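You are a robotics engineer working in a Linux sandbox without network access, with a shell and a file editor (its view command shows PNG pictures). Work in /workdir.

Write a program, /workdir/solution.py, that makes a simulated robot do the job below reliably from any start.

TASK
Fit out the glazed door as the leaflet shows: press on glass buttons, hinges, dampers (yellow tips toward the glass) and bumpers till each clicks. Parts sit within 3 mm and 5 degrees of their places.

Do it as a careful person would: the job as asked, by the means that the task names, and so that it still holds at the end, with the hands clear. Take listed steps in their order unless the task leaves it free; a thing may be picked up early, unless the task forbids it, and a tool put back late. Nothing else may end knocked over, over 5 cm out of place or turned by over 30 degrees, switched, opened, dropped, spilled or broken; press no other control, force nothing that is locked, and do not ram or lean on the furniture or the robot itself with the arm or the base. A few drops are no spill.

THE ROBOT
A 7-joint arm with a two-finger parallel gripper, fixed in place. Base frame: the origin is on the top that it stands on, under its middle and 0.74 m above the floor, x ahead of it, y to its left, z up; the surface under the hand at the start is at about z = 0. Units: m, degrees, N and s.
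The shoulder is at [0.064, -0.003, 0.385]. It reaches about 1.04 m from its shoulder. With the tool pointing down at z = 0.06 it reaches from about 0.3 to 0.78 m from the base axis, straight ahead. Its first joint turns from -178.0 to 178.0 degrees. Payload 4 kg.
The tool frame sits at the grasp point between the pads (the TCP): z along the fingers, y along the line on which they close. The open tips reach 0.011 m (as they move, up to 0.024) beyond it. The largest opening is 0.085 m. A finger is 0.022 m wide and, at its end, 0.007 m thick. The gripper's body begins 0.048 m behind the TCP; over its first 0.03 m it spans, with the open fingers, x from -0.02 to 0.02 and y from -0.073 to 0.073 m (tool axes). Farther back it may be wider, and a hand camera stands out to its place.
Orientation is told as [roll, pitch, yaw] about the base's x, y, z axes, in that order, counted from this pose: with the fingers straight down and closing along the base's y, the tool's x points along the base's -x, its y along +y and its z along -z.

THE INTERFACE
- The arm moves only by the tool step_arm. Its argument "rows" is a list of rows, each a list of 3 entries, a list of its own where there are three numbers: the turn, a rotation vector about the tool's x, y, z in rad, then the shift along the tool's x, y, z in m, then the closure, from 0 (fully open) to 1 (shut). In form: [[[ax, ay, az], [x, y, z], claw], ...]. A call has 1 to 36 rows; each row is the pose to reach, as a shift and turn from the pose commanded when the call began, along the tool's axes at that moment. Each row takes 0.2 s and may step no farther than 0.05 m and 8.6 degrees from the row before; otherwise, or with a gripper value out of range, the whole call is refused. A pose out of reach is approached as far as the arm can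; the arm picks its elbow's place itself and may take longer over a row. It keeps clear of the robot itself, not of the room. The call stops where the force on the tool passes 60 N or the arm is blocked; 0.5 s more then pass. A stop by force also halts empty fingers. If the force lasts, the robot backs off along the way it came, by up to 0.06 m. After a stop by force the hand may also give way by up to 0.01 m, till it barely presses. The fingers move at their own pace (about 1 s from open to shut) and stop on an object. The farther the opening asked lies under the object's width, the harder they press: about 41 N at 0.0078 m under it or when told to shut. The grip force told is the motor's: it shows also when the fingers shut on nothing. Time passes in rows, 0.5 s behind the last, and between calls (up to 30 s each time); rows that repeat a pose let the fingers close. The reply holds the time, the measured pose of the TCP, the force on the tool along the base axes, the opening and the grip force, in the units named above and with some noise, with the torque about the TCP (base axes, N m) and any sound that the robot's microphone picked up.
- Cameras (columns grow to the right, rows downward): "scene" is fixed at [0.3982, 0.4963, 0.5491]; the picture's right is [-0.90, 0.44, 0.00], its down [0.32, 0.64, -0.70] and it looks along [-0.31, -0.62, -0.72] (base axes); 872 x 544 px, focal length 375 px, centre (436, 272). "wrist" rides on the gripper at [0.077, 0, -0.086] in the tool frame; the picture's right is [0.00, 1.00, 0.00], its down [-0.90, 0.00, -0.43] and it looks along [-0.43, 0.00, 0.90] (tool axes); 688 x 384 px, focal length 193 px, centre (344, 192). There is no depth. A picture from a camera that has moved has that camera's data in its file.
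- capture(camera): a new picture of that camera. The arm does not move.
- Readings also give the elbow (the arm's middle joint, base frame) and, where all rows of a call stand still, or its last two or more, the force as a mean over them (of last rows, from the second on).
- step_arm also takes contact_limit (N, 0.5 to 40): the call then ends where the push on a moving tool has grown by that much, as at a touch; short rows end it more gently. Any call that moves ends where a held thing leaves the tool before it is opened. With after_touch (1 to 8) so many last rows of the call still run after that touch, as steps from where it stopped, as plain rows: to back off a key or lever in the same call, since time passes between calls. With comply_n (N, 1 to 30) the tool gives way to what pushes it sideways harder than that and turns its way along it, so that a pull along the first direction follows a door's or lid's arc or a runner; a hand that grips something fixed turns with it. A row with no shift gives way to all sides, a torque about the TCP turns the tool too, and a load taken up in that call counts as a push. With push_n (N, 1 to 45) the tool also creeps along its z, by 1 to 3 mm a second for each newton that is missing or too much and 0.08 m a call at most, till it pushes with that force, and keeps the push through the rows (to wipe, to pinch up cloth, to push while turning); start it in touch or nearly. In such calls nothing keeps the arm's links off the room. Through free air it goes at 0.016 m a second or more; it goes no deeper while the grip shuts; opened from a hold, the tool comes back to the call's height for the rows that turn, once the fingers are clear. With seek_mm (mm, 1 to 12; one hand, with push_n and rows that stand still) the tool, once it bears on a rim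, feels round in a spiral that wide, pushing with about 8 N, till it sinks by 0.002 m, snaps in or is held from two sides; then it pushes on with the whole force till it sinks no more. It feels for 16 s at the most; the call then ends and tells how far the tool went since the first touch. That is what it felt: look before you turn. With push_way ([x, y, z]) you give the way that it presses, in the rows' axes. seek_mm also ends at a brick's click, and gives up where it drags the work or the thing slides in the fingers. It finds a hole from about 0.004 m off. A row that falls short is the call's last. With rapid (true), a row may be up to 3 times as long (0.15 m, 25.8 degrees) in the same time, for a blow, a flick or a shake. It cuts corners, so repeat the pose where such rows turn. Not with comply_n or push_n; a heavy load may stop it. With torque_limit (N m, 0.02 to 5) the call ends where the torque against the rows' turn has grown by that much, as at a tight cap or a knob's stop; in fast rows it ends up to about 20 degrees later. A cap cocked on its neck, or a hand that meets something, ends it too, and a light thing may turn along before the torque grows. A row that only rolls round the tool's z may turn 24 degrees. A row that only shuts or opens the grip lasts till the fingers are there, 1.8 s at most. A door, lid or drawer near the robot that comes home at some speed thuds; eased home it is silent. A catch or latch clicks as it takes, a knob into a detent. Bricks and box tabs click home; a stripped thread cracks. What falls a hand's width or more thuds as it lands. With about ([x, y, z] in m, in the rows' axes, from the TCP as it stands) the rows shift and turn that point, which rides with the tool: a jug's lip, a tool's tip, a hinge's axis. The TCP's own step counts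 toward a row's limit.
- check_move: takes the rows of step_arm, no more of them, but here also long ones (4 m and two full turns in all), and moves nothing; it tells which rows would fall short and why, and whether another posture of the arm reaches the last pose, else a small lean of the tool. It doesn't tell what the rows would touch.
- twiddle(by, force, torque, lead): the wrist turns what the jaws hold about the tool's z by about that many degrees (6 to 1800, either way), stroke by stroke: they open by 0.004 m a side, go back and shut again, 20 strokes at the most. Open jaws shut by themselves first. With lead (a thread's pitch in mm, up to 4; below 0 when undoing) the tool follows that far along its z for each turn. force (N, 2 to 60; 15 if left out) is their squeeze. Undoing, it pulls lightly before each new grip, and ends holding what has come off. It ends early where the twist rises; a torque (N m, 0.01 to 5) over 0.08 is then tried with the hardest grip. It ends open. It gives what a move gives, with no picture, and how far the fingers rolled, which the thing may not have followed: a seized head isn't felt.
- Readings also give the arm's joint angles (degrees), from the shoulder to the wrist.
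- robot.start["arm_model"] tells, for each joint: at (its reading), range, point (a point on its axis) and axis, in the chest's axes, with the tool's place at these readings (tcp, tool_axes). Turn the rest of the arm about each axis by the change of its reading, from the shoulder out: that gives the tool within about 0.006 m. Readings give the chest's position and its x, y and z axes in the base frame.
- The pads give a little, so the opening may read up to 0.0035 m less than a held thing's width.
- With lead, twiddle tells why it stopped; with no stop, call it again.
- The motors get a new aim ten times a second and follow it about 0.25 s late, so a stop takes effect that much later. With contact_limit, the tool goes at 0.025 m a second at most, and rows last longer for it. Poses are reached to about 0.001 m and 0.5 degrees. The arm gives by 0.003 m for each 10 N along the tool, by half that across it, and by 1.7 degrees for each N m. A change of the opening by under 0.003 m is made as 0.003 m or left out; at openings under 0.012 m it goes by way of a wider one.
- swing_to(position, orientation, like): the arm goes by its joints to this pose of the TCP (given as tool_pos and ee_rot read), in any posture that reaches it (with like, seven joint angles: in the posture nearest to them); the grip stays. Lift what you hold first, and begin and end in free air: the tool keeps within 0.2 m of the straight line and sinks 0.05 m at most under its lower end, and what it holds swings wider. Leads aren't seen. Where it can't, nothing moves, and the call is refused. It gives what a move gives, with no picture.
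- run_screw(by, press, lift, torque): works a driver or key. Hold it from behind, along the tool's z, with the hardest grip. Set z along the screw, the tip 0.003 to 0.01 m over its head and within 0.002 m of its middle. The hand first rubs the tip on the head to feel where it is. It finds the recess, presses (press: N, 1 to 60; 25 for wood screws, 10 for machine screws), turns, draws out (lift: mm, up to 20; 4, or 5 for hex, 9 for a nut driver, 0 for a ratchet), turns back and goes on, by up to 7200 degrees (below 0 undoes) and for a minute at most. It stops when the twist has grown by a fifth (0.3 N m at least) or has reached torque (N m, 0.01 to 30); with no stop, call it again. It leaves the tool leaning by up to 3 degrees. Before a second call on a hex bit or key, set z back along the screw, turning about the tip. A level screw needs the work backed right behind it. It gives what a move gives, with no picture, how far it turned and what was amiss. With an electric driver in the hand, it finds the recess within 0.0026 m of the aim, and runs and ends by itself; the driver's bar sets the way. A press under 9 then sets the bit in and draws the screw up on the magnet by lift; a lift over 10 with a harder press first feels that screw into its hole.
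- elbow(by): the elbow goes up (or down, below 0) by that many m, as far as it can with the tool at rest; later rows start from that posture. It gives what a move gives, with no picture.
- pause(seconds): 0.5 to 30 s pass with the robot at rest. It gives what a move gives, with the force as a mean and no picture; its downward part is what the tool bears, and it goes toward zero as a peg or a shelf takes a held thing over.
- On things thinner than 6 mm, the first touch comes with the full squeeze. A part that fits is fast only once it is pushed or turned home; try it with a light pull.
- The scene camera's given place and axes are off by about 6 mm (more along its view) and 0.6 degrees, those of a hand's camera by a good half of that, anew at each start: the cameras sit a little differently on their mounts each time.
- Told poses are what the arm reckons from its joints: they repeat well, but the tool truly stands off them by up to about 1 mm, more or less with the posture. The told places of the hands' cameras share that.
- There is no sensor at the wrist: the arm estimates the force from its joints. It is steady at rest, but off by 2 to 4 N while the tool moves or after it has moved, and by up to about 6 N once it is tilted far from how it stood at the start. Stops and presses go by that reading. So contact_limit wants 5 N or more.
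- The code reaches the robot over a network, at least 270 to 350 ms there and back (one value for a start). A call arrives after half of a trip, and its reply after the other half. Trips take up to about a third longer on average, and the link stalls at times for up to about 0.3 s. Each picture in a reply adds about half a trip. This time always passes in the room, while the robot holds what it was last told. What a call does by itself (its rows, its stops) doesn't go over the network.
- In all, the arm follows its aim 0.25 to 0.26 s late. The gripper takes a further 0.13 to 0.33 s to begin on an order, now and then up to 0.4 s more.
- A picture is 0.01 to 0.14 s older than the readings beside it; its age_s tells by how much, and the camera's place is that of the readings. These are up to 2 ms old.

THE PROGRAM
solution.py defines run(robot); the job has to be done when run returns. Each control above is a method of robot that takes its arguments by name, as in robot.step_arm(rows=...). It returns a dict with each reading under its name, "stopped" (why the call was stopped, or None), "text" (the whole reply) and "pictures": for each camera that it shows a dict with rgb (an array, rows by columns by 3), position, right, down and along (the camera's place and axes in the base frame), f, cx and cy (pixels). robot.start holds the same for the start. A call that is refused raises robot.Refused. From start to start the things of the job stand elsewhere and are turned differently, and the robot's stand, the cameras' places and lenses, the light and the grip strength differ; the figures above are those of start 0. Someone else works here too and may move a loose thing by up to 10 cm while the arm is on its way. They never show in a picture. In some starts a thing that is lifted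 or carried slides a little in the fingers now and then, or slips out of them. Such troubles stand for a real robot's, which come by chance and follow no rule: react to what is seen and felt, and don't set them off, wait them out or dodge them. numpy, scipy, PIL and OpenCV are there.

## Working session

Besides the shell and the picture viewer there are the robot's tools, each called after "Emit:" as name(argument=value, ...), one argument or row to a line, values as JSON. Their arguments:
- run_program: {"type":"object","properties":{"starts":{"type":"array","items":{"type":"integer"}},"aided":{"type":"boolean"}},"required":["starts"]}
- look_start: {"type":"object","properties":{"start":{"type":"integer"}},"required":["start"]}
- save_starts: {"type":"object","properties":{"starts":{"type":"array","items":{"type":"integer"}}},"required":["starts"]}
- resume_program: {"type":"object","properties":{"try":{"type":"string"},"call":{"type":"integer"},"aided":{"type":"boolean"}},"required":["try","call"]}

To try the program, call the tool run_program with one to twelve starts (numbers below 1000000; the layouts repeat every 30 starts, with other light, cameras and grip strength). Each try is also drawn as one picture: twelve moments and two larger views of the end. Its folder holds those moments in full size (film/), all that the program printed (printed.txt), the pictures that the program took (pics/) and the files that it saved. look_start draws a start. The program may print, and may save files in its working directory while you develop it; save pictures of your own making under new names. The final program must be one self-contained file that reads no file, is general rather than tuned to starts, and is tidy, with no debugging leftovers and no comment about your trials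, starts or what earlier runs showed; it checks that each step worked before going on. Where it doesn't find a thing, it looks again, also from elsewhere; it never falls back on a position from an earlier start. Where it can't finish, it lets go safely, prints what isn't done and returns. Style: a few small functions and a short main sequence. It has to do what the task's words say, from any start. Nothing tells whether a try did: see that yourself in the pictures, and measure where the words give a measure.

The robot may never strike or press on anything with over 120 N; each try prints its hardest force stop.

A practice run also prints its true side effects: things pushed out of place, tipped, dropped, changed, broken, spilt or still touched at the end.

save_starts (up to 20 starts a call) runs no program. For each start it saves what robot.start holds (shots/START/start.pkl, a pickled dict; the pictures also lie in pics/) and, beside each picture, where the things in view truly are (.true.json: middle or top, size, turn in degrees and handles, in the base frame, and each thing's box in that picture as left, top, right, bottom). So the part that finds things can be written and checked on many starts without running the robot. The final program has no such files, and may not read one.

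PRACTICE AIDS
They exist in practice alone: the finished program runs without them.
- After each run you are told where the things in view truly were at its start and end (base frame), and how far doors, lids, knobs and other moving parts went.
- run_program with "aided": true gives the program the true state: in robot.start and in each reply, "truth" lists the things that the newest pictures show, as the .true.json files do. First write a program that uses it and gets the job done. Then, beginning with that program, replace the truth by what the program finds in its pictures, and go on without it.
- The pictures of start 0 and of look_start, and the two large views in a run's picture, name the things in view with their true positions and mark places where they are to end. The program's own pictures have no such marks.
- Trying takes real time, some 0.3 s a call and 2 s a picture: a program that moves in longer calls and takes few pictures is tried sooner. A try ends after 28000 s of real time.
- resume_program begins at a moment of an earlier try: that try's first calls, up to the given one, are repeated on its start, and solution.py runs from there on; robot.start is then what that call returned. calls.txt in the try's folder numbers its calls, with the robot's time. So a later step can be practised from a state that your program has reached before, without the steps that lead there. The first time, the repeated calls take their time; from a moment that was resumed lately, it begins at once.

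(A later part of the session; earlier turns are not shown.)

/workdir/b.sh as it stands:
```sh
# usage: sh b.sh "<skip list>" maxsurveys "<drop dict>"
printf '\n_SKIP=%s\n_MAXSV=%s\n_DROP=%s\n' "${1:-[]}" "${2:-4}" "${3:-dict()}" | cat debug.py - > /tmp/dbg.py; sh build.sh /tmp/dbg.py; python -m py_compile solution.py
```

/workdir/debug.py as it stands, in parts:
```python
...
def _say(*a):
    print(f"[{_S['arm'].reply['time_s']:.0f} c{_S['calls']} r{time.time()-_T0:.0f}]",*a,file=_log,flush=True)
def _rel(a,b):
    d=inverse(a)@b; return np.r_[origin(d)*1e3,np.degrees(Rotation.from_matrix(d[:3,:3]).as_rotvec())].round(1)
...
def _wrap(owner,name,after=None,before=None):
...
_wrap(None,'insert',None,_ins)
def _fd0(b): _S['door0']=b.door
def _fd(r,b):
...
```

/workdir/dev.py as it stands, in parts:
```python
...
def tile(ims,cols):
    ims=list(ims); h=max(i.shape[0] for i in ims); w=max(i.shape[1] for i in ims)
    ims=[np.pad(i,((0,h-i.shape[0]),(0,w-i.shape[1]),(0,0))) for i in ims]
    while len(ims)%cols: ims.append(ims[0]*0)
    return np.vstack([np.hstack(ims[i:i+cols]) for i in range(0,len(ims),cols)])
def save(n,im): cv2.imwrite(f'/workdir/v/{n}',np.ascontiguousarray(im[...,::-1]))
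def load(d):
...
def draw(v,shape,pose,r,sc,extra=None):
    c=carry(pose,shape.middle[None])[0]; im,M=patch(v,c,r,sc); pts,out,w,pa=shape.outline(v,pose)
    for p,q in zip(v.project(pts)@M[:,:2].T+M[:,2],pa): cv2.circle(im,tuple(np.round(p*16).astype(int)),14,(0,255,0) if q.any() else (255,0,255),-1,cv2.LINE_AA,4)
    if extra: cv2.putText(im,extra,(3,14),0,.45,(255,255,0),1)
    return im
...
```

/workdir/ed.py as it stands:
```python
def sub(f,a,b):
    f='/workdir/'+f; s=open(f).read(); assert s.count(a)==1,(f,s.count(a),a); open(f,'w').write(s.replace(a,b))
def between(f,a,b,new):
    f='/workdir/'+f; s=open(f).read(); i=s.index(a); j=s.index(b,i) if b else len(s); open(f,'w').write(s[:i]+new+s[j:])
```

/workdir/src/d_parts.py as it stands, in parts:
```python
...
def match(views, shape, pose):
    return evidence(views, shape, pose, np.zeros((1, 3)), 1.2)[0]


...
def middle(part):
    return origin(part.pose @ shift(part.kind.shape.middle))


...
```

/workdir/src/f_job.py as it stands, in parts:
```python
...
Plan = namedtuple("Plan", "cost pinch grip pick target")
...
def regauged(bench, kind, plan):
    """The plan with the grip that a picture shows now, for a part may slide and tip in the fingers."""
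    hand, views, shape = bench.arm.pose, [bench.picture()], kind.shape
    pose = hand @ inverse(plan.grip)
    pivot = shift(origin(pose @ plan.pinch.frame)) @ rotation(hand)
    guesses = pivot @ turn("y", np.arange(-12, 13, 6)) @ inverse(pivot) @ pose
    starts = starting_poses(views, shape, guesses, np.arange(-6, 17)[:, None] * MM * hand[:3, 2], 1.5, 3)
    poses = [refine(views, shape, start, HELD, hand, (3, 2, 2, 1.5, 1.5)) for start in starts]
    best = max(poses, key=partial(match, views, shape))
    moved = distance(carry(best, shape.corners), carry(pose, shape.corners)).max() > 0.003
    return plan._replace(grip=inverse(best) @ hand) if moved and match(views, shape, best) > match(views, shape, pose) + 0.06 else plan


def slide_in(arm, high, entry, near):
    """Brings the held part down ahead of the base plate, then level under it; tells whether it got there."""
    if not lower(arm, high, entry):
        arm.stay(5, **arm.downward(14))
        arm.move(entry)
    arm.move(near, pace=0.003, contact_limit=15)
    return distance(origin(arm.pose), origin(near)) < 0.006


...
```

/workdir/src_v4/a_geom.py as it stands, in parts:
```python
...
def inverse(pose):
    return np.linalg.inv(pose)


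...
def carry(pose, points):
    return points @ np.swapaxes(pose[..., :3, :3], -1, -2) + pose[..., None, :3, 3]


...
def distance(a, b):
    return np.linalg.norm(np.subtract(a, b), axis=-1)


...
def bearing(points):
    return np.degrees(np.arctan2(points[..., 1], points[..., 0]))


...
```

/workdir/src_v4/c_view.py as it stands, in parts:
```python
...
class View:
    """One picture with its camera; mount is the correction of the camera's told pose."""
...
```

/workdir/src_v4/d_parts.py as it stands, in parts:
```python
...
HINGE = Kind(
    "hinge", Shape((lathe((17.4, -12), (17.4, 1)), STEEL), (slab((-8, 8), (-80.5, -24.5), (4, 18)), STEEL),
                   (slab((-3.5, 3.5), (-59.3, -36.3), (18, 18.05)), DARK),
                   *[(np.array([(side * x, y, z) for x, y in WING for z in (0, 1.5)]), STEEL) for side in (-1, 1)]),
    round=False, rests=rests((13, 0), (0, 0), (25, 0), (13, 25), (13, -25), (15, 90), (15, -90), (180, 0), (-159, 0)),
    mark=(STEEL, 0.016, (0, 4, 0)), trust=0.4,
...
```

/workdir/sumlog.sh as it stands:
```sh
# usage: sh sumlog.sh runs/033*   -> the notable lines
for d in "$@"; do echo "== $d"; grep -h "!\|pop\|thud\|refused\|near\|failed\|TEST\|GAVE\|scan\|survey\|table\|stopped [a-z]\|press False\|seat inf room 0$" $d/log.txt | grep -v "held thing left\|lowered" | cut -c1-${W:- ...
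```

```bash
cd /workdir && cat > t.py <<'E'
from dev import *
H=pickle.load(open('held.pkl','rb')); ims=[]
for o in H:
    if o['kind']!='hinge' or not o['truth']: continue
    p=dict(o['pic']); p['rgb']=cv2.imdecode(p['rgb'],1); v=View(p,o['mount'],o['hand'],o['width'])
    class B: pass
    b=B(); b.arm=B(); b.arm.pose=o['hand']; b.picture=lambda:v
    grip=inverse(o['pose'])@o['hand']; plan=Plan(0,HINGE.pinches[0],grip,None,None)
    t=time.time(); r=regauged(b,HINGE,plan); P=o['hand']@inverse(r.grip)
    e=lambda P:((carry(P,HINGE.shape.middle[None])[0]-o['truth']['centre'])*1e3).round(1)
    if r is not plan:
        print(o['run'],round(o['t']),e(o['pose']),e(P),round(match([v],HINGE.shape,o['pose']),2),round(match([v],HINGE.shape,P),2),round(bearing(np.array([o['hand'][:3,0]@o['pose'][:3,1],0]))))
        if o['run'][:3] in('037','027') : ims+=[draw(v,HINGE.shape,o['pose'],70,2.5),draw(v,HINGE.shape,P,70,2.5)]
save('a.png',tile(ims,4))
E
OMP_NUM_THREADS=1 python t.py
```

```text
027_start0 629 [2.3 1.8 6.7] [0.8 1.6 0.7] 0.19 0.47 180
027_start5 771 [ 1.1 -0.3 -2. ] [ 0.2  0.3 -0.8] 0.36 0.5 0
027_start5 879 [-0.1  0.5 -0.7] [ 0.6  1.2 -3. ] 0.31 0.41 180
033_start8 570 [1.7 2.2 2.3] [ 0.4  0.2 -0.8] 0.31 0.5 0
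033_start9 501 [ 1.8 -0.1  2.6] [-0.1 -0.6 -0. ] 0.45 0.55 0
037_start10 1485 [-0.4  0.6 -1. ] [-2.9 -2.4 -8.2] 0.41 0.49 180
043_start17 874 [0.7 0.5 3.9] [-1.3 -0.2  0.5] 0.11 0.5 0
043_start28 958 [-0.6 -0.9  0.5] [-2.1 -0.3 -1.7] 0.3 0.43 0
043_start4 691 [ 2.2  0.2 13.7] [-0.   0.3 -1.8] 0.13 0.52 0
043_start4 801 [-2.2  0.2 -5.6] [-0.7  0.7 -1.2] 0.12 0.48 0
```

View /workdir/v/a.png

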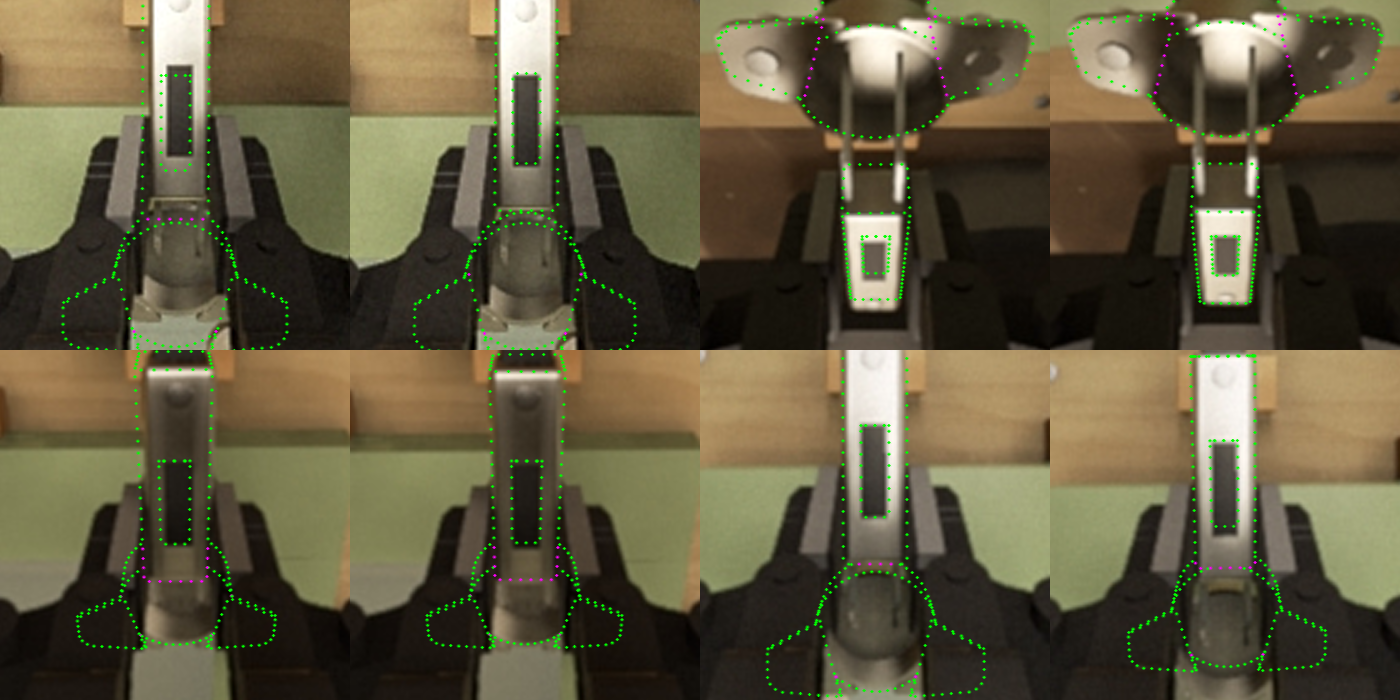

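```bash
cd /workdir && python - <<'E'
from ed import *
between('src/f_job.py','    moved = distance(carry(best','\n\ndef slide_in','''    return plan._replace(grip=inverse(best) @ hand) if match(views, shape, best) > match(views, shape, pose) + 0.15 else plan
''')
s=open('debug.py').read()
s=s.replace("def _fd0(b):","_wrap(None,'regauged',lambda r,b,kind,plan:r is plan or _say('  REGAUGED',_rel(plan.grip,r.grip)))\n_wrap(None,'slide_in',lambda r,arm,*a:_say('  slid in',r,_rel(_S['goal'],arm.pose@_S['held'])))\n_wrap(None,'regrip',lambda r,arm,*a:_say('  regrip',arm.width))\ndef _fd0(b):")
open('debug.py','w').write(s)
E
OMP_NUM_THREADS=1 python t.py | wc -l; sh b.sh "[]" 3
```

```text
8
```

Emit:
run_program(
  starts=[15,10,11,12,13,14],
  aided=true,
)

```text
start 15: the program ran to its end; ended at 1968 s after 1006 calls; force stops 0; side effects: none; picture: runs/045_start15/film.png
truly, at the start (base frame, m): glass button middle [0.514, -0.483, 0.01], turned 154.0 degrees; glass button middle [0.363, -0.639, 0.01], turned -22.0 degrees; glass button middle [0.396, -0.522, 0.01], turned -147.0 degrees; glass button middle [0.051, -0.478, 0.01], turned 148.0 degrees; cup hinge middle [0.191, 0.274, 0.011], turned 16.0 degrees; cup hinge middle [0.297, 0.064, 0.02], turned -13.0 degrees; clip-on damper middle [0.46, 0.204, 0.01], turned -26.0 degrees; clip-on damper middle [0.435, 0.138, 0.01], turned -120.0 degrees; door bumper middle [0.215, -0.428, 0.007], turned -42.0 degrees; door bumper middle [0.19, -0.671, 0.007], turned 28.0 degrees; leaflet middle [0.593, -0.134, 0.133], turned -89.0 degrees; glazed door middle [0.31, -0.2, 0.025], turned -90.0 degrees; peg block middle [0.235, -0.525, 0.009], turned -90.0 degrees
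truly, at the end (base frame, m): glass button middle [0.266, -0.34, 0.034], turned -163.0 degrees; glass button middle [0.355, -0.059, 0.034], turned 110.0 degrees; glass button middle [0.265, -0.06, 0.034], turned -41.0 degrees; glass button middle [0.356, -0.339, 0.034], turned 160.0 degrees; cup hinge middle [0.161, -0.085, 0.037], turned -90.0 degrees; cup hinge middle [0.162, -0.315, 0.037], turned -90.0 degrees; clip-on damper middle [0.148, -0.085, 0.054], turned -90.0 degrees; clip-on damper middle [0.149, -0.315, 0.054], turned -90.0 degrees; door bumper middle [0.431, -0.369, 0.034], turned -149.0 degrees; door bumper middle [0.43, -0.029, 0.034], turned 79.0 degrees; glazed door middle [0.311, -0.199, 0.025], turned -90.0 degrees; leaflet middle [0.593, -0.134, 0.133], turned -89.0 degrees; peg block middle [0.235, -0.525, 0.009], turned -90.0 degrees; hinge board middle [0.235, 0.135, 0.012], turned -90.0 degrees
fitted 10 clicks 10 pops 0 real 1029

start 10: the program ran to its end; ended at 1439 s after 717 calls; force stops 0; side effects: none; picture: runs/045_start10/film.png
truly, at the start (base frame, m): glass button middle [0.285, -0.221, 0.01], turned 124.0 degrees; glass button middle [0.514, -0.252, 0.01], turned -139.0 degrees; glass button middle [0.602, -0.152, 0.01], turned -129.0 degrees; glass button middle [0.416, -0.21, 0.01], turned 60.0 degrees; cup hinge middle [0.209, 0.453, 0.011], turned 151.0 degrees; cup hinge middle [-0.038, 0.515, 0.011], turned -166.0 degrees; clip-on damper middle [0.005, 0.338, 0.018], turned -17.0 degrees; clip-on damper middle [0.098, 0.325, 0.018], turned -33.0 degrees; door bumper middle [0.596, 0.039, 0.007], turned -23.0 degrees; door bumper middle [0.263, -0.167, 0.007], turned -123.0 degrees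; peg block middle [0.526, -0.089, 0.009], turned -51.0 degrees
truly, at the end (base frame, m): glass button middle [0.456, 0.117, 0.034], turned -176.0 degrees; glass button middle [0.392, 0.053, 0.034], turned -61.0 degrees; glass button middle [0.194, 0.25, 0.034], turned 113.0 degrees; glass button middle [0.258, 0.314, 0.034], turned 138.0 degrees; cup hinge middle [0.301, -0.003, 0.037], turned -45.0 degrees; cup hinge middle [0.139, 0.159, 0.037], turned -45.0 degrees; clip-on damper middle [0.292, -0.013, 0.054], turned -45.0 degrees; clip-on damper middle [0.129, 0.149, 0.054], turned -45.0 degrees; door bumper middle [0.53, 0.148, 0.034], turned 1.0 degrees; glazed door middle [0.325, 0.183, 0.025], turned -45.0 degrees; leaflet middle [0.49, 0.429, 0.133], turned -47.0 degrees; hinge board middle [0.034, 0.344, 0.012], turned -49.0 degrees; peg block middle [0.526, -0.089, 0.009], turned -51.0 degrees
fitted 10 clicks 10 pops 0 real 749

start 11: the program ran to its end; ended at 1553 s after 787 calls; force stops 0; side effects: none; picture: runs/045_start11/film.png
truly, at the start (base frame, m): glass button middle [0.746, -0.32, 0.01], turned 113.0 degrees; glass button middle [0.481, -0.347, 0.01], turned 124.0 degrees; glass button middle [0.418, -0.255, 0.01], turned 59.0 degrees; glass button middle [0.598, -0.152, 0.01], turned 116.0 degrees; cup hinge middle [0.047, 0.301, 0.011], turned -170.0 degrees; cup hinge middle [0.175, 0.17, 0.023], turned -45.0 degrees; clip-on damper middle [0.383, 0.298, 0.01], turned -108.0 degrees; clip-on damper middle [0.336, 0.433, 0.01], turned -47.0 degrees; door bumper middle [0.693, -0.345, 0.007], turned 120.0 degrees; door bumper middle [0.729, -0.067, 0.007], turned -135.0 degrees; glazed door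 middle [0.467, 0.043, 0.025], turned -45.0 degrees; peg block middle [0.644, -0.24, 0.009], turned -45.0 degrees; leaflet middle [0.638, 0.282, 0.133], turned -46.0 degrees
truly, at the end (base frame, m): glass button middle [0.598, -0.025, 0.034], turned 161.0 degrees; glass button middle [0.534, -0.089, 0.034], turned 139.0 degrees; glass button middle [0.336, 0.108, 0.034], turned 151.0 degrees; glass button middle [0.399, 0.172, 0.034], turned 63.0 degrees; cup hinge middle [0.444, -0.145, 0.037], turned -45.0 degrees; cup hinge middle [0.28, 0.017, 0.037], turned -45.0 degrees; clip-on damper middle [0.434, -0.155, 0.054], turned -45.0 degrees; clip-on damper middle [0.271, 0.007, 0.054], turned -45.0 degrees; door bumper middle [0.431, 0.246, 0.034], turned 135.0 degrees; door bumper middle [0.672, 0.007, 0.034], turned 80.0 degrees; glazed door middle [0.467, 0.041, 0.025], turned -45.0 degrees; leaflet middle [0.638, 0.282, 0.133], turned -46.0 degrees; peg block middle [0.644, -0.24, 0.009], turned -45.0 degrees; hinge board middle [0.177, 0.225, 0.012], turned -45.0 degrees
Trying again with a hinge: the part has left the fingers.
Trying again with a damper: the part has left the fingers.
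Trying again with a bumper: the part has left the fingers.
fitted 10 clicks 10 pops 0 real 833

start 12: the program ran to its end; ended at 1275 s after 652 calls; force stops 0; side effects: none; picture: runs/045_start12/film.png
truly, at the start (base frame, m): glass button middle [0.247, -0.625, 0.01], turned 169.0 degrees; glass button middle [0.416, -0.528, 0.01], turned 17.0 degrees; glass button middle [0.403, -0.406, 0.01], turned 30.0 degrees; glass button middle [0.213, -0.388, 0.01], turned -136.0 degrees; cup hinge middle [0.214, 0.323, 0.011], turned -112.0 degrees; cup hinge middle [0.171, 0.116, 0.023], turned -88.0 degrees; clip-on damper middle [0.543, 0.119, 0.01], turned 162.0 degrees; clip-on damper middle [0.319, 0.288, 0.01], turned 19.0 degrees; door bumper middle [0.119, -0.368, 0.007], turned 30.0 degrees; leaflet middle [0.667, -0.235, 0.133], turned -91.0 degrees; glazed door middle [0.36, -0.15, 0.025], turned -90.0 degrees
truly, at the end (base frame, m): glass button middle [0.404, -0.29, 0.034], turned -115.0 degrees; glass button middle [0.314, -0.289, 0.034], turned 63.0 degrees; glass button middle [0.315, -0.009, 0.034], turned -167.0 degrees; glass button middle [0.405, -0.01, 0.034], turned -32.0 degrees; cup hinge middle [0.21, -0.264, 0.037], turned -91.0 degrees; cup hinge middle [0.211, -0.034, 0.037], turned -90.0 degrees; clip-on damper middle [0.196, -0.264, 0.054], turned -90.0 degrees; clip-on damper middle [0.198, -0.034, 0.054], turned -90.0 degrees; door bumper middle [0.478, -0.32, 0.034], turned 130.0 degrees; door bumper middle [0.48, 0.019, 0.034], turned 91.0 degrees; glazed door middle [0.359, -0.15, 0.025], turned -90.0 degrees; leaflet middle [0.667, -0.235, 0.133], turned -91.0 degrees; peg block middle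 [0.285, -0.475, 0.009], turned -90.0 degrees; hinge board middle [0.211, 0.156, 0.012], turned -88.0 degrees
fitted 10 clicks 10 pops 0 real 614

start 13: the program ran to its end; ended at 1179 s after 620 calls; force stops 0; side effects: none; picture: runs/045_start13/film.png
truly, at the start (base frame, m): glass button middle [0.352, -0.233, 0.01], turned -21.0 degrees; glass button middle [0.434, -0.423, 0.01], turned 111.0 degrees; glass button middle [0.406, -0.243, 0.01], turned -179.0 degrees; glass button middle [0.27, -0.222, 0.008], turned 25.0 degrees; cup hinge middle [0.212, 0.446, 0.011], turned -15.0 degrees; cup hinge middle [0.164, 0.269, 0.023], turned -78.0 degrees; clip-on damper middle [0.419, 0.478, 0.01], turned -163.0 degrees; clip-on damper middle [0.396, 0.373, 0.01], turned -45.0 degrees; door bumper middle [0.545, -0.238, 0.007], turned 85.0 degrees; door bumper middle [0.122, -0.254, 0.007], turned 41.0 degrees; leaflet middle [0.654, 0.039, 0.133], turned -92.0 degrees; glazed door middle [0.36, 0.0, 0.025], turned -90.0 degrees; peg block middle [0.285, -0.325, 0.009], turned -90.0 degrees
truly, at the end (base frame, m): glass button middle [0.406, -0.139, 0.034], turned 11.0 degrees; glass button middle [0.316, -0.14, 0.034], turned -131.0 degrees; glass button middle [0.404, 0.141, 0.034], turned -180.0 degrees; glass button middle [0.314, 0.14, 0.034], turned 39.0 degrees; cup hinge middle [0.211, 0.115, 0.037], turned -90.0 degrees; cup hinge middle [0.212, -0.115, 0.037], turned -89.0 degrees; clip-on damper middle [0.198, -0.115, 0.054], turned -90.0 degrees; clip-on damper middle [0.197, 0.115, 0.054], turned -90.0 degrees; door bumper middle [0.481, -0.169, 0.034], turned -97.0 degrees; door bumper middle [0.479, 0.171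, 0.034], turned 109.0 degrees; glazed door middle [0.36, 0.001, 0.025], turned -90.0 degrees; leaflet middle [0.654, 0.039, 0.133], turned -92.0 degrees; peg block middle [0.285, -0.325, 0.009], turned -90.0 degrees
fitted 10 clicks 10 pops 0 real 602

start 14: the program ran to its end; ended at 1280 s after 658 calls; force stops 0; side effects: none; picture: runs/045_start14/film.png
truly, at the start (base frame, m): glass button middle [0.1, -0.34, 0.01], turned -25.0 degrees; glass button middle [0.473, -0.512, 0.01], turned -3.0 degrees; glass button middle [0.161, -0.424, 0.01], turned 90.0 degrees; glass button middle [0.379, -0.557, 0.01], turned 76.0 degrees; cup hinge middle [0.23, 0.313, 0.011], turned -68.0 degrees; cup hinge middle [0.459, 0.279, 0.011], turned -87.0 degrees; clip-on damper middle [0.502, 0.089, 0.01], turned 130.0 degrees; clip-on damper middle [0.335, 0.091, 0.01], turned 73.0 degrees; door bumper middle [0.459, -0.406, 0.007], turned -149.0 degrees; door bumper middle [0.091, -0.442, 0.007], turned 36.0 degrees; peg block middle [0.285, -0.475, 0.009], turned -90.0 degrees; glazed door middle [0.36, -0.15, 0.025], turned -90.0 degrees
truly, at the end (base frame, m): glass button middle [0.403, -0.009, 0.034], turned 54.0 degrees; glass button middle [0.406, -0.289, 0.034], turned 31.0 degrees; glass button middle [0.316, -0.29, 0.034], turned 134.0 degrees; glass button middle [0.313, -0.01, 0.034], turned -114.0 degrees; cup hinge middle [0.21, -0.036, 0.037], turned -89.0 degrees; cup hinge middle [0.212, -0.266, 0.037], turned -89.0 degrees; clip-on damper middle [0.196, -0.036, 0.054], turned -89.0 degrees; clip-on damper middle [0.198, -0.266, 0.054], turned -90.0 degrees; door bumper middle [0.478, 0.022, 0.034], turned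 81.0 degrees; door bumper middle [0.481, -0.318, 0.034], turned 70.0 degrees; glazed door middle [0.36, -0.149, 0.025], turned -90.0 degrees; leaflet middle [0.652, -0.169, 0.133], turned -90.0 degrees; peg block middle [0.285, -0.475, 0.009], turned -90.0 degrees; hinge board middle [0.285, 0.185, 0.012], turned -90.0 degrees
fitted 10 clicks 10 pops 0 real 676
```

```bash
cd /workdir; W=170 sh sumlog.sh runs/045_start*; grep -h "REGAUGED\|slid in\|regrip" runs/045*/log.txt | cut -c1-150
```

```text
== runs/045_start10
[172 c82 r114] survey [('button', 284, -222, 0.95), ('button', 514, -252, 0.94), ('button', 416, -211, 0.88), ('button', 601, -152, 0.86), ('damper', 4, 338, 0.71), ('dam
[510 c259 r314]   plan table tilt 90 w 0.026 5.8 room 0.001 0.4 leans 25 65 grip [-7.6  0.   4.3]
[1094 c539 r590]   plan table tilt 0 w 0.014 4.4 room 0.0015 0.45 leans 55 35 grip [-0.  -3.  -5.8]
[1269 c631 r680]   plan table tilt 0 w 0.014 4.5 room 0.0015 0.45 leans 50 40 grip [-0.  -2.5 -5.7]
== runs/045_start11
[162 c84 r127] survey [('button', 746, -320, 0.93), ('button', 481, -347, 0.89), ('button', 599, -152, 0.86), ('button', 418, -254, 0.82), ('damper', 383, 298, 0.7), ('da
[477 c259 r297]   plan table tilt 70 w 0.026 6.4 room 0.001 0.4 leans 50 60 grip [-0.  -8.8  0.6]
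[753 c379 r418]   ! deliver the part has left the fingers
[930 c475 r506]   ! deliver the part has left the fingers
[1093 c564 r599]   plan table tilt 20 w 0.014 4.0 room 0.0015 0.45 leans 9 60 grip [ 0.  -4.3 -1.6]
[1139 c579 r616]   ! deliver the part has left the fingers
[1163 c596 r626]   scan 2
[1174 c603 r643]   plan table tilt 0 w 0.014 5.1 room 0.0015 0.45 leans 35 55 grip [ 0.   0.2 -5.1]
[1355 c696 r751]   plan table tilt 40 w 0.014 2.7 room 0.0015 0.45 leans 0 50 grip [-0.  -6.   3.7]
== runs/045_start12
[212 c98 r119] survey [('button', 247, -624, 0.96), ('button', 416, -526, 0.95), ('button', 213, -387, 0.94), ('button', 404, -404, 0.88), ('damper', 542, 119, 0.72), ('d
[990 c503 r481]   plan table tilt 0 w 0.014 4.8 room 0.0015 0.45 leans 30 60 grip [ 0.  -0.5 -5.1]
== runs/045_start13
[177 c93 r119] survey [('button', 352, -233, 0.93), ('button', 434, -423, 0.92), ('button', 406, -243, 0.86), ('button', 269, -222, 0.85), ('damper', 418, 478, 0.66), ('d
== runs/045_start14
[180 c88 r124] survey [('button', 474, -512, 0.95), ('button', 162, -424, 0.95), ('button', 101, -341, 0.94), ('button', 379, -558, 0.92), ('damper', 335, 92, 0.77), ('da
[864 c445 r452]   scan 2
[979 c502 r523]   plan table tilt 0 w 0.014 4.0 room 0.0015 0.45 leans 50 40 grip [ 0.   2.2 -6. ]
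== runs/045_start15
[184 c95 r153] survey [('button', 52, -478, 0.95), ('button', 515, -482, 0.94), ('button', 363, -639, 0.93), ('button', 396, -521, 0.92), ('damper', 435, 138, 0.66), ('da
[913 c480 r484]   scan 2
[958 c500 r513]   scan 4
[1182 c607 r632] survey [('damper', 435, 138, 0.6), ('damper', 460, 204, 0.56), ('hinge', 166, -86, 0.5), ('bumper', 216, -427, 0.63), ('bumper', 191, -671, 0.55)]
[1289 c661 r689]   press False
[1569 c817 r855]   plan table tilt 55 w 0.016 2.6 room 0.001 0.4 leans 25 18 grip [ 3.9 -1.4 -5. ]
[1797 c921 r954]   plan table tilt 20 w 0.014 3.5 room 0.0015 0.45 leans 20 50 grip [ 0.  -2.2 -4.2]
[887 c435 r479]   slid in True [-0.6 -0.4 15.6  0.1  0.1  0.1]
[1053 c517 r562]   slid in True [-0.4  0.6  3.1 -0.2  0.1  0.2]
[797 c404 r442]   REGAUGED [-0.6 -0.  -5.8 -0.5 -0.1 -0.4]
[691 c347 r330]   REGAUGED [ 0.6 -0.3 -3.7  1.2  1.4  1. ]
[798 c405 r378]   REGAUGED [-1.1  0.2 -4.7 -0.4  2.4  0.2]
[943 c483 r499]   regrip 0.0224
[790 c416 r420]   REGAUGED [-0.8  0.1 -1.  -0.9  0.3  0.3]
[800 c423 r426]   slid in True [ 0.5  0.7 14.5 -0.1  0.   0.1]
[1238 c630 r662]   REGAUGED [ -0.6  -0.6 -10.2  -0.1 -11.2   0.6]
[1248 c637 r668]   slid in True [ 0.5  0.  14.2  0.1  0.3  0. ]
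[1332 c684 r715]   slid in True [ 0.   0.4 14.8  0.2 -0.  -0.1]
[1542 c799 r801]   slid in True [ 0.   0.3  2.2 -0.1  0.  -0.3]
```

View /workdir/runs/045_start10/film.png

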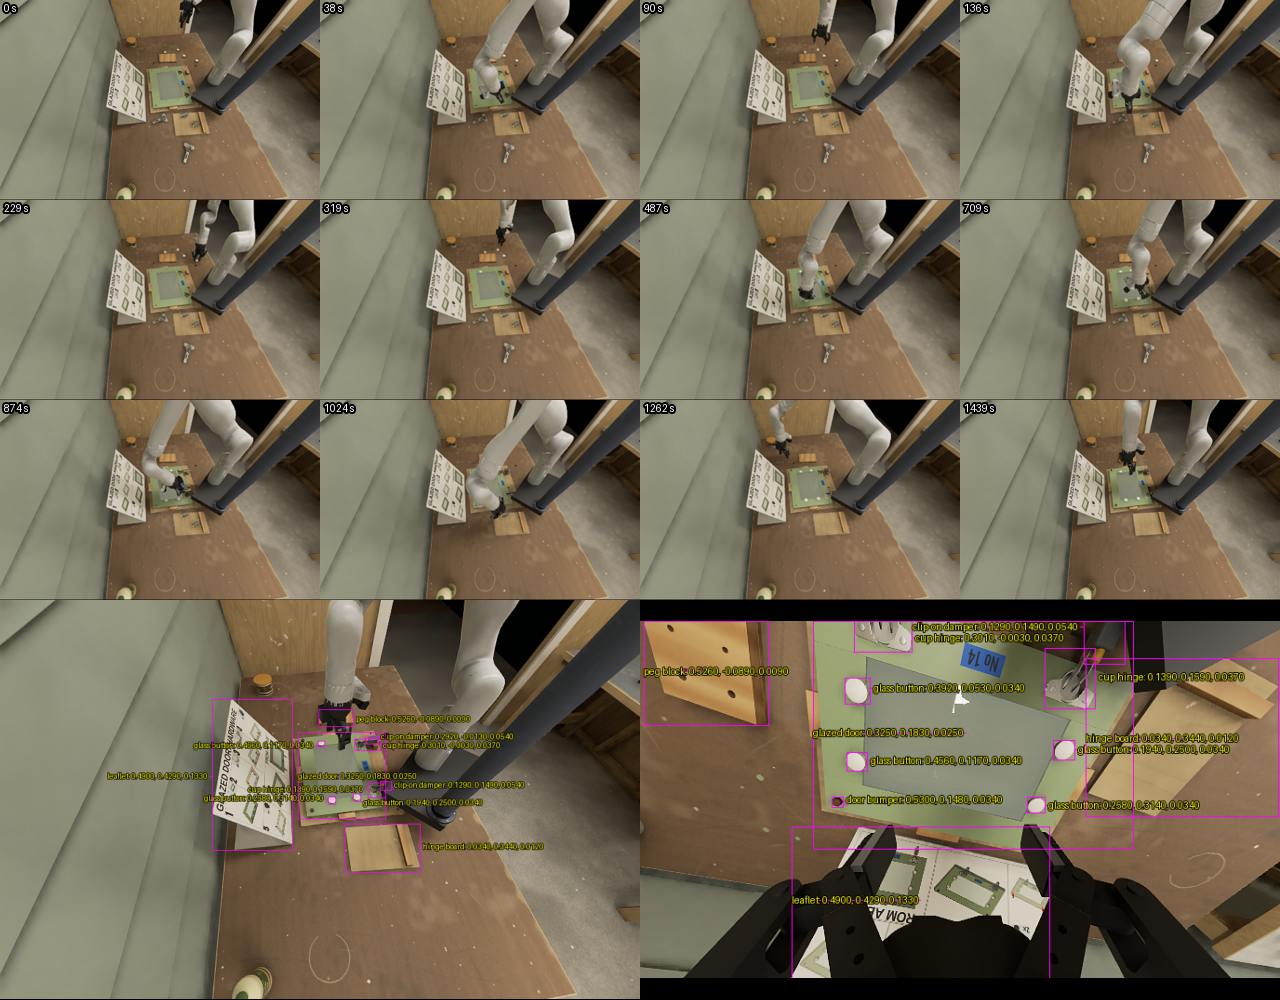

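```bash
cd /workdir && awk '/DONE hinge/{c++} c>=1' runs/045_start15/log.txt | cut -c1-190 | head -90; grep -B12 -A14 regrip runs/045_start14/log.txt | cut -c1-170
```

```text
[738 c392 r392] DONE hinge
[752 c400 r404] seen hinge [0.191 0.275 0.011] tilt 13 score 0.57 err [0.2 0.5 0.3] true tilt 13 yaw 16.0
[752 c400 r406]   plan seat 3.4 room 0.004 0.25 leans 22 35 grip [ -0.  -41.3   7.4]
[790 c416 r420]   REGAUGED [-0.8  0.1 -1.  -0.9  0.3  0.3]
[790 c417 r421]   held w 0.016 top 0.095 err [-0.5 -0.3 -0.4] true tilt 1 yaw -90.0 my tilt 1
[798 c422 r425]   lowered [-0.5 14.2 14.6 -0.1  0.   0. ] None
[800 c423 r426]   slid in True [ 0.5  0.7 14.5 -0.1  0.   0.1]
[806 c428 r429]   lowered [-0.   0.8 11.3  0.   0.   0. ] stopped in row 3: the force on
[808 c429 r431]   push 14  F 6.8 w 0.016   [-0.2 -1.   5.9  0.3  0.  -0.1]
[810 c430 r432]   push 22  F 20.2 w 0.016   [-0.4 -1.7  3.9 -0.2  0.1 -0.2]
[812 c431 r434]   push 32  F 30.4 w 0.016   [-0.4 -2.   2.6 -0.8  0.  -0.1]
[814 c432 r435]   open 8  F -0.7 w 0.0272   -7.5
[831 c441 r442]   door moved [ 0.1 -0.  -0. ] [([0.2, 0.3], -0.02)]
[843 c448 r448]   inspect 0.58 [-0.   0.4  9.9  8.3  0.4 -0.2] err [ 0.7 -0.6 -6.1] true tilt 7 yaw -90.0
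[862 c457 r454]   lowered  None
[865 c458 r455]   push 22  F 20.6 w 0.0377   -2.6
[867 c459 r456]   push 32  F 30.0 w 0.0381   -0.2
[869 c460 r457]   push 42  F 50.0 w 0.0456   -2.2
[871 c462 r458]     step_arm heard None stopped stopped in row 3: the held thing left the tool; the commanded pose is now the measured one w 0.0377
[872 c462 r458]   press True
[884 c470 r476] seen hinge [ 0.164 -0.085  0.043] tilt 8 score 0.35 err [ 1.2 -0.4 -0.3] true tilt 7 yaw -90.0
[913 c480 r484]   scan 2
[930 c487 r503] seen hinge [ 0.164 -0.084  0.049] tilt 0 score 0.39 err [1.3 0.7 5.9] true tilt 7 yaw -90.0
[958 c500 r513]   scan 4
[979 c507 r536] seen hinge [ 0.164 -0.084  0.049] tilt 0 score 0.4 err [1.1 0.9 5.7] true tilt 7 yaw -90.0
[999 c517 r550] seen hinge [ 0.411 -0.41   0.021] tilt 90 score 0.24 err [249.7 -95.2 -16.5] true tilt 0 yaw -90.0
[1182 c607 r632] survey [('damper', 435, 138, 0.6), ('damper', 460, 204, 0.56), ('hinge', 166, -86, 0.5), ('bumper', 216, -427, 0.63), ('bumper', 191, -671, 0.55)]
[1207 c617 r649] seen hinge [ 0.163 -0.086  0.045] tilt 13 score 0.36 err [ 0.1 -1.5  1.8] true tilt 7 yaw -90.0
[1207 c617 r650]   plan seat 3.2 room 0.004 0.25 leans 35 35 grip [ -0.  -41.3   7.4]
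[1238 c630 r662]   REGAUGED [ -0.6  -0.6 -10.2  -0.1 -11.2   0.6]
[1238 c631 r663]   held w 0.016 top 0.104 err [-3.1 -0.  -2. ] true tilt 11 yaw -90.0 my tilt 11
[1245 c636 r667]   lowered [-0.1 14.5 14.8 -0.2 -0.2 -0.2] None
[1248 c637 r668]   slid in True [ 0.5  0.  14.2  0.1  0.3  0. ]
[1255 c642 r672]   lowered [-0.6 -0.2  8.8 -0.2  0.   0. ] stopped in row 6: the force on
[1256 c643 r674]   push 22  F 18.5 w 0.016   [ 0.  -1.4  4.3 -0.9 -0.  -0. ]
[1258 c644 r675]   push 32  F 25.4 w 0.016   [-0.1 -1.6 -0.9 -1.2  0.   0. ]
[1260 c645 r676]   open 8  F -0.4 w 0.0272   -9.2
[1277 c654 r683]   door moved [ 0.2 -0.2 -0. ] [([0.0, 0.2], -0.05)]
[1289 c661 r689]   inspect 0.58 [ 0.   4.3 10.9  8.   0.  -0.9] err [-3.4 -0.7 -6.1] true tilt 7 yaw -91.0
[1289 c661 r689]   press False
[1300 c668 r701] seen hinge [ 0.166 -0.084  0.043] tilt 9 score 0.48 err [ 0.7 -0.3  0.3] true tilt 7 yaw -91.0
[1300 c668 r703]   plan seat 4.2 room 0.004 0.25 leans 36 45 grip [ -0.  -44.5   8.9]
[1324 c679 r711]   held w 0.016 top 0.097 err [0.9 0.2 0.1] true tilt 2 yaw -90.0 my tilt 0
[1330 c683 r714]   lowered [ 0.1 15.2 14.8  0.2 -0.  -0.1] None
[1332 c684 r715]   slid in True [ 0.   0.4 14.8  0.2 -0.  -0.1]
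[1340 c689 r719]   lowered [ 0.  -0.1  1.9  0.1 -0.  -0.1] stopped in row 9: the force on
[1342 c690 r720]   push 22  F 18.8 w 0.016   [-0.2 -0.2  0.7 -0.6 -0.1 -0.1]
[1344 c691 r722]   push 32  F 28.6 w 0.016   [-0.3 -1.1 -3.2 -0.9  0.  -0.2]
[1345 c692 r722]   open 8  F -0.7 w 0.0272   -6.9
[1355 c699 r726]   door moved [-0.3  0.   0.1] [([0.0, 0.5], 0.01)]
[1367 c706 r731]   inspect 0.59 [ 0.1  0.   2.8  3.1 -0.3 -0.1] err [ 0.5 -0.5 -1.1] true tilt 2 yaw -90.0
[1386 c715 r736]   lowered  None
[1389 c716 r738]   push 22  F 19.8 w 0.0391  snap -5.6
[1389 c717 r738]     step_arm heard None stopped stopped in row 2: the held thing left the tool; the commanded pose is now the measured one w 0.0445
[1392 c718 r739]   press True
[1405 c724 r743]   door moved [ 0.2  0.  -0. ] [([0.1, 0.3], 0.0)]
[1405 c724 r743] DONE hinge
[1421 c734 r751] seen damper [0.435 0.138 0.01 ] tilt 0 score 0.69 err [ 0.   0.1 -0.4] true tilt 0 yaw -120.0
[1421 c734 r752]   plan seat 2.2 room 0.004 0.45 leans 5 5 grip [ 0.  -0.9 -4.5]
[1453 c749 r763]   held w 0.0224 top 0.104 err [-0.4 -0.1 -1.1] true tilt 0 yaw -90.0 my tilt 0
[1461 c754 r767]   lowered [ 0.1  0.3  0.   0.2 -0.  -0. ] None
[1463 c755 r768]   push 22  F 22.0 w 0.0224  snap [ 0.  -0.4 -1.5 -0.1  0.1  0.1]
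[1464 c756 r769]   open 8  F 1.0 w 0.0337   -2.8
[1483 c763 r774]   door moved [-0.3  0.   0. ] [([0.1, 0.6], 0.01)]
[1483 c763 r774] DONE damper
[1500 c774 r783] seen damper [0.46  0.205 0.01 ] tilt 0 score 0.67 err [ 0.3  0.7 -0.4] true tilt 0 yaw -26.0
[1500 c774 r784]   plan seat 3.6 room 0.004 0.25 leans 35 35 grip [-0.  -4.6  0.7]
[1533 c793 r796]   held w 0.0224 top 0.101 err [ 1.4  0.7 -1.4] true tilt 0 yaw -90.0 my tilt 0
[1540 c798 r800]   lowered [0.2 5.7 2.2 0.4 0.  0.2] None
[1542 c799 r801]   slid in True [ 0.   0.3  2.2 -0.1  0.  -0.3]
[1547 c803 r804]   lowered [-0.1  0.5  0.5  0.5 -0.1  0.1] None
[1549 c804 r805]   push 22  F 24.7 w 0.0224  snap [ 0.1  0.8 -1.6  0.1 -0.1  0.1]
[1550 c805 r806]   open 8  F 1.8 w 0.0323   -4.7
[1558 c810 r809]   door moved [ 0.4  0.3 -0. ] [([0.4, 0.2], 0.0)]
[1558 c810 r809] DONE damper
[1569 c817 r814] seen bumper [ 0.216 -0.428  0.007] tilt 90 score 0.67 err [0.8 0.3 0. ] true tilt 90 yaw -42.0
[1569 c817 r816]   plan seat inf room 0.004 0.45
[1569 c817 r817]   plan seat inf room 0.0015 0.45
[1569 c817 r827]   plan seat inf room 0.004 0.25
[1569 c817 r828]   plan seat inf room 0.0015 0.25
[1569 c817 r855]   plan table tilt 55 w 0.016 2.6 room 0.001 0.4 leans 25 18 grip [ 3.9 -1.4 -5. ]
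[1642 c841 r879]   lowered [ 26.9 -14.   26.9  -0.    0.1   0.1] None
[1660 c853 r886] seen bumper [ 0.011 -0.477  0.007] tilt 71 score 0.67 err [ 0.7 -0.5  0.5] true tilt 71 yaw -166.0
[1660 c853 r889]   plan seat 5.6 room 0.004 0.45 leans 1 70 grip [-0.  -7.9  7.3]
[1700 c871 r901]   held w 0.0133 top 0.08 err [1.7 1.1 0.4] true tilt 0 yaw -152.0 my tilt 0
[1707 c876 r904]   lowered [-0.5  0.1  9.9 -0.2 -0.  -0.2] stopped in row 6: the force on
[1709 c877 r906]   push 14  F 14.2 w 0.0133   [-1.8 -0.   9.3 -0.7  0.7 -0.1]
[1716 c878 r911]   push 22 2.5 F -4.7 w 0.0136  it sank and bears again, or  [ 0.1 -3.3  3.1 -0.5  0.2 -0.5]
[1718 c879 r912]   push 22  F 22.9 w 0.0136   [-0.  -3.3  3.1 -2.1  0.3  0. ]
[1720 c880 r913]   open 8  F 7.2 w 0.0255   -0.3
[864 c445 r452]   scan 2
[875 c452 r459] seen damper [0.569 0.094 0.01 ] tilt 0 score 0.65 err [ 0.1  0.7 -0.4] true tilt 0 yaw 131.0
[875 c452 r462]   plan seat inf room 0.004 0.45
[875 c452 r464]   plan seat inf room 0.0015 0.45
[875 c452 r466]   plan seat inf room 0.004 0.45
[875 c452 r468]   plan seat 3.2 room 0.0015 0.45 leans 31 30 grip [-0.   8.8  2.9]
[918 c470 r484]   held w 0.0231 top 0.105 err [0.1 0.6 0.8] true tilt 5 yaw -88.0 my tilt 0
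[924 c474 r486]   lowered [-0.1  0.3  8.9  0.3  0.   0.1] stopped in row 3: the force on
[926 c475 r488]   push 14  F 13.2 w 0.0228   [0.1 0.1 8.5 0.2 0.1 0. ]
[931 c476 r492]   push 22 2.5 F 5.7 w 0.0228  it sank and bears again, or  [-1.7 -3.6  1.4 -1.9 -1.  -1.1]
[933 c477 r494]   push 22  F 21.5 w 0.0228   [-1.5 -3.5  0.6 -1.9 -0.7 -1.2]
[935 c478 r495]   push 32  F 30.2 w 0.0224   [-1.2 -3.5  0.2 -2.1 -0.7 -0.9]
[943 c483 r499]   regrip 0.0224
[948 c486 r501]   lowered [-0.1  0.7  1.2 -0.2  0.1  0.2] None
[950 c487 r503]   push 22  F 21.1 w 0.0224  snap [ 0.   2.6  0.   0.1 -0.3  0.1]
[951 c488 r503]   open 8  F 2.1 w 0.0281   -2.3
[967 c495 r510]   door moved [ 0.2 -0.3  0.1] [([0.6, -1.0], 0.22)]
[967 c495 r510] DONE damper
[979 c502 r515] seen bumper [ 0.091 -0.443  0.007] tilt 90 score 0.74 err [ 0.3 -1.2 -0. ] true tilt 90 yaw 36.0
[979 c502 r517]   plan seat inf room 0.004 0.45
[979 c502 r518]   plan seat inf room 0.0015 0.45
[979 c502 r523]   plan table tilt 0 w 0.014 4.0 room 0.0015 0.45 leans 50 40 grip [ 0.   2.2 -6. ]
[1032 c526 r548]   lowered [  0.2  -0.    4.4   0.2  -0.2 -30.1] None
[1049 c538 r557] seen bumper [ 0.062 -0.514  0.009] tilt 0 score 0.82 err [ 0.7 -0.9  0. ] true tilt 0 yaw -14.0
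[1049 c538 r557]   plan seat 0.7 room 0.004 0.45 leans 0 0 grip [ 0.   0.  -3.5]
[1071 c551 r566]   held w 0.0133 top 0.089 err [ 1.4  1.2 -1.3] true tilt 0 yaw 78.0 my tilt 0
[1079 c556 r571]   lowered [ 0.1 -0.2  8.4 -0.3  0.1  0.2] stopped in row 6: the force on
```

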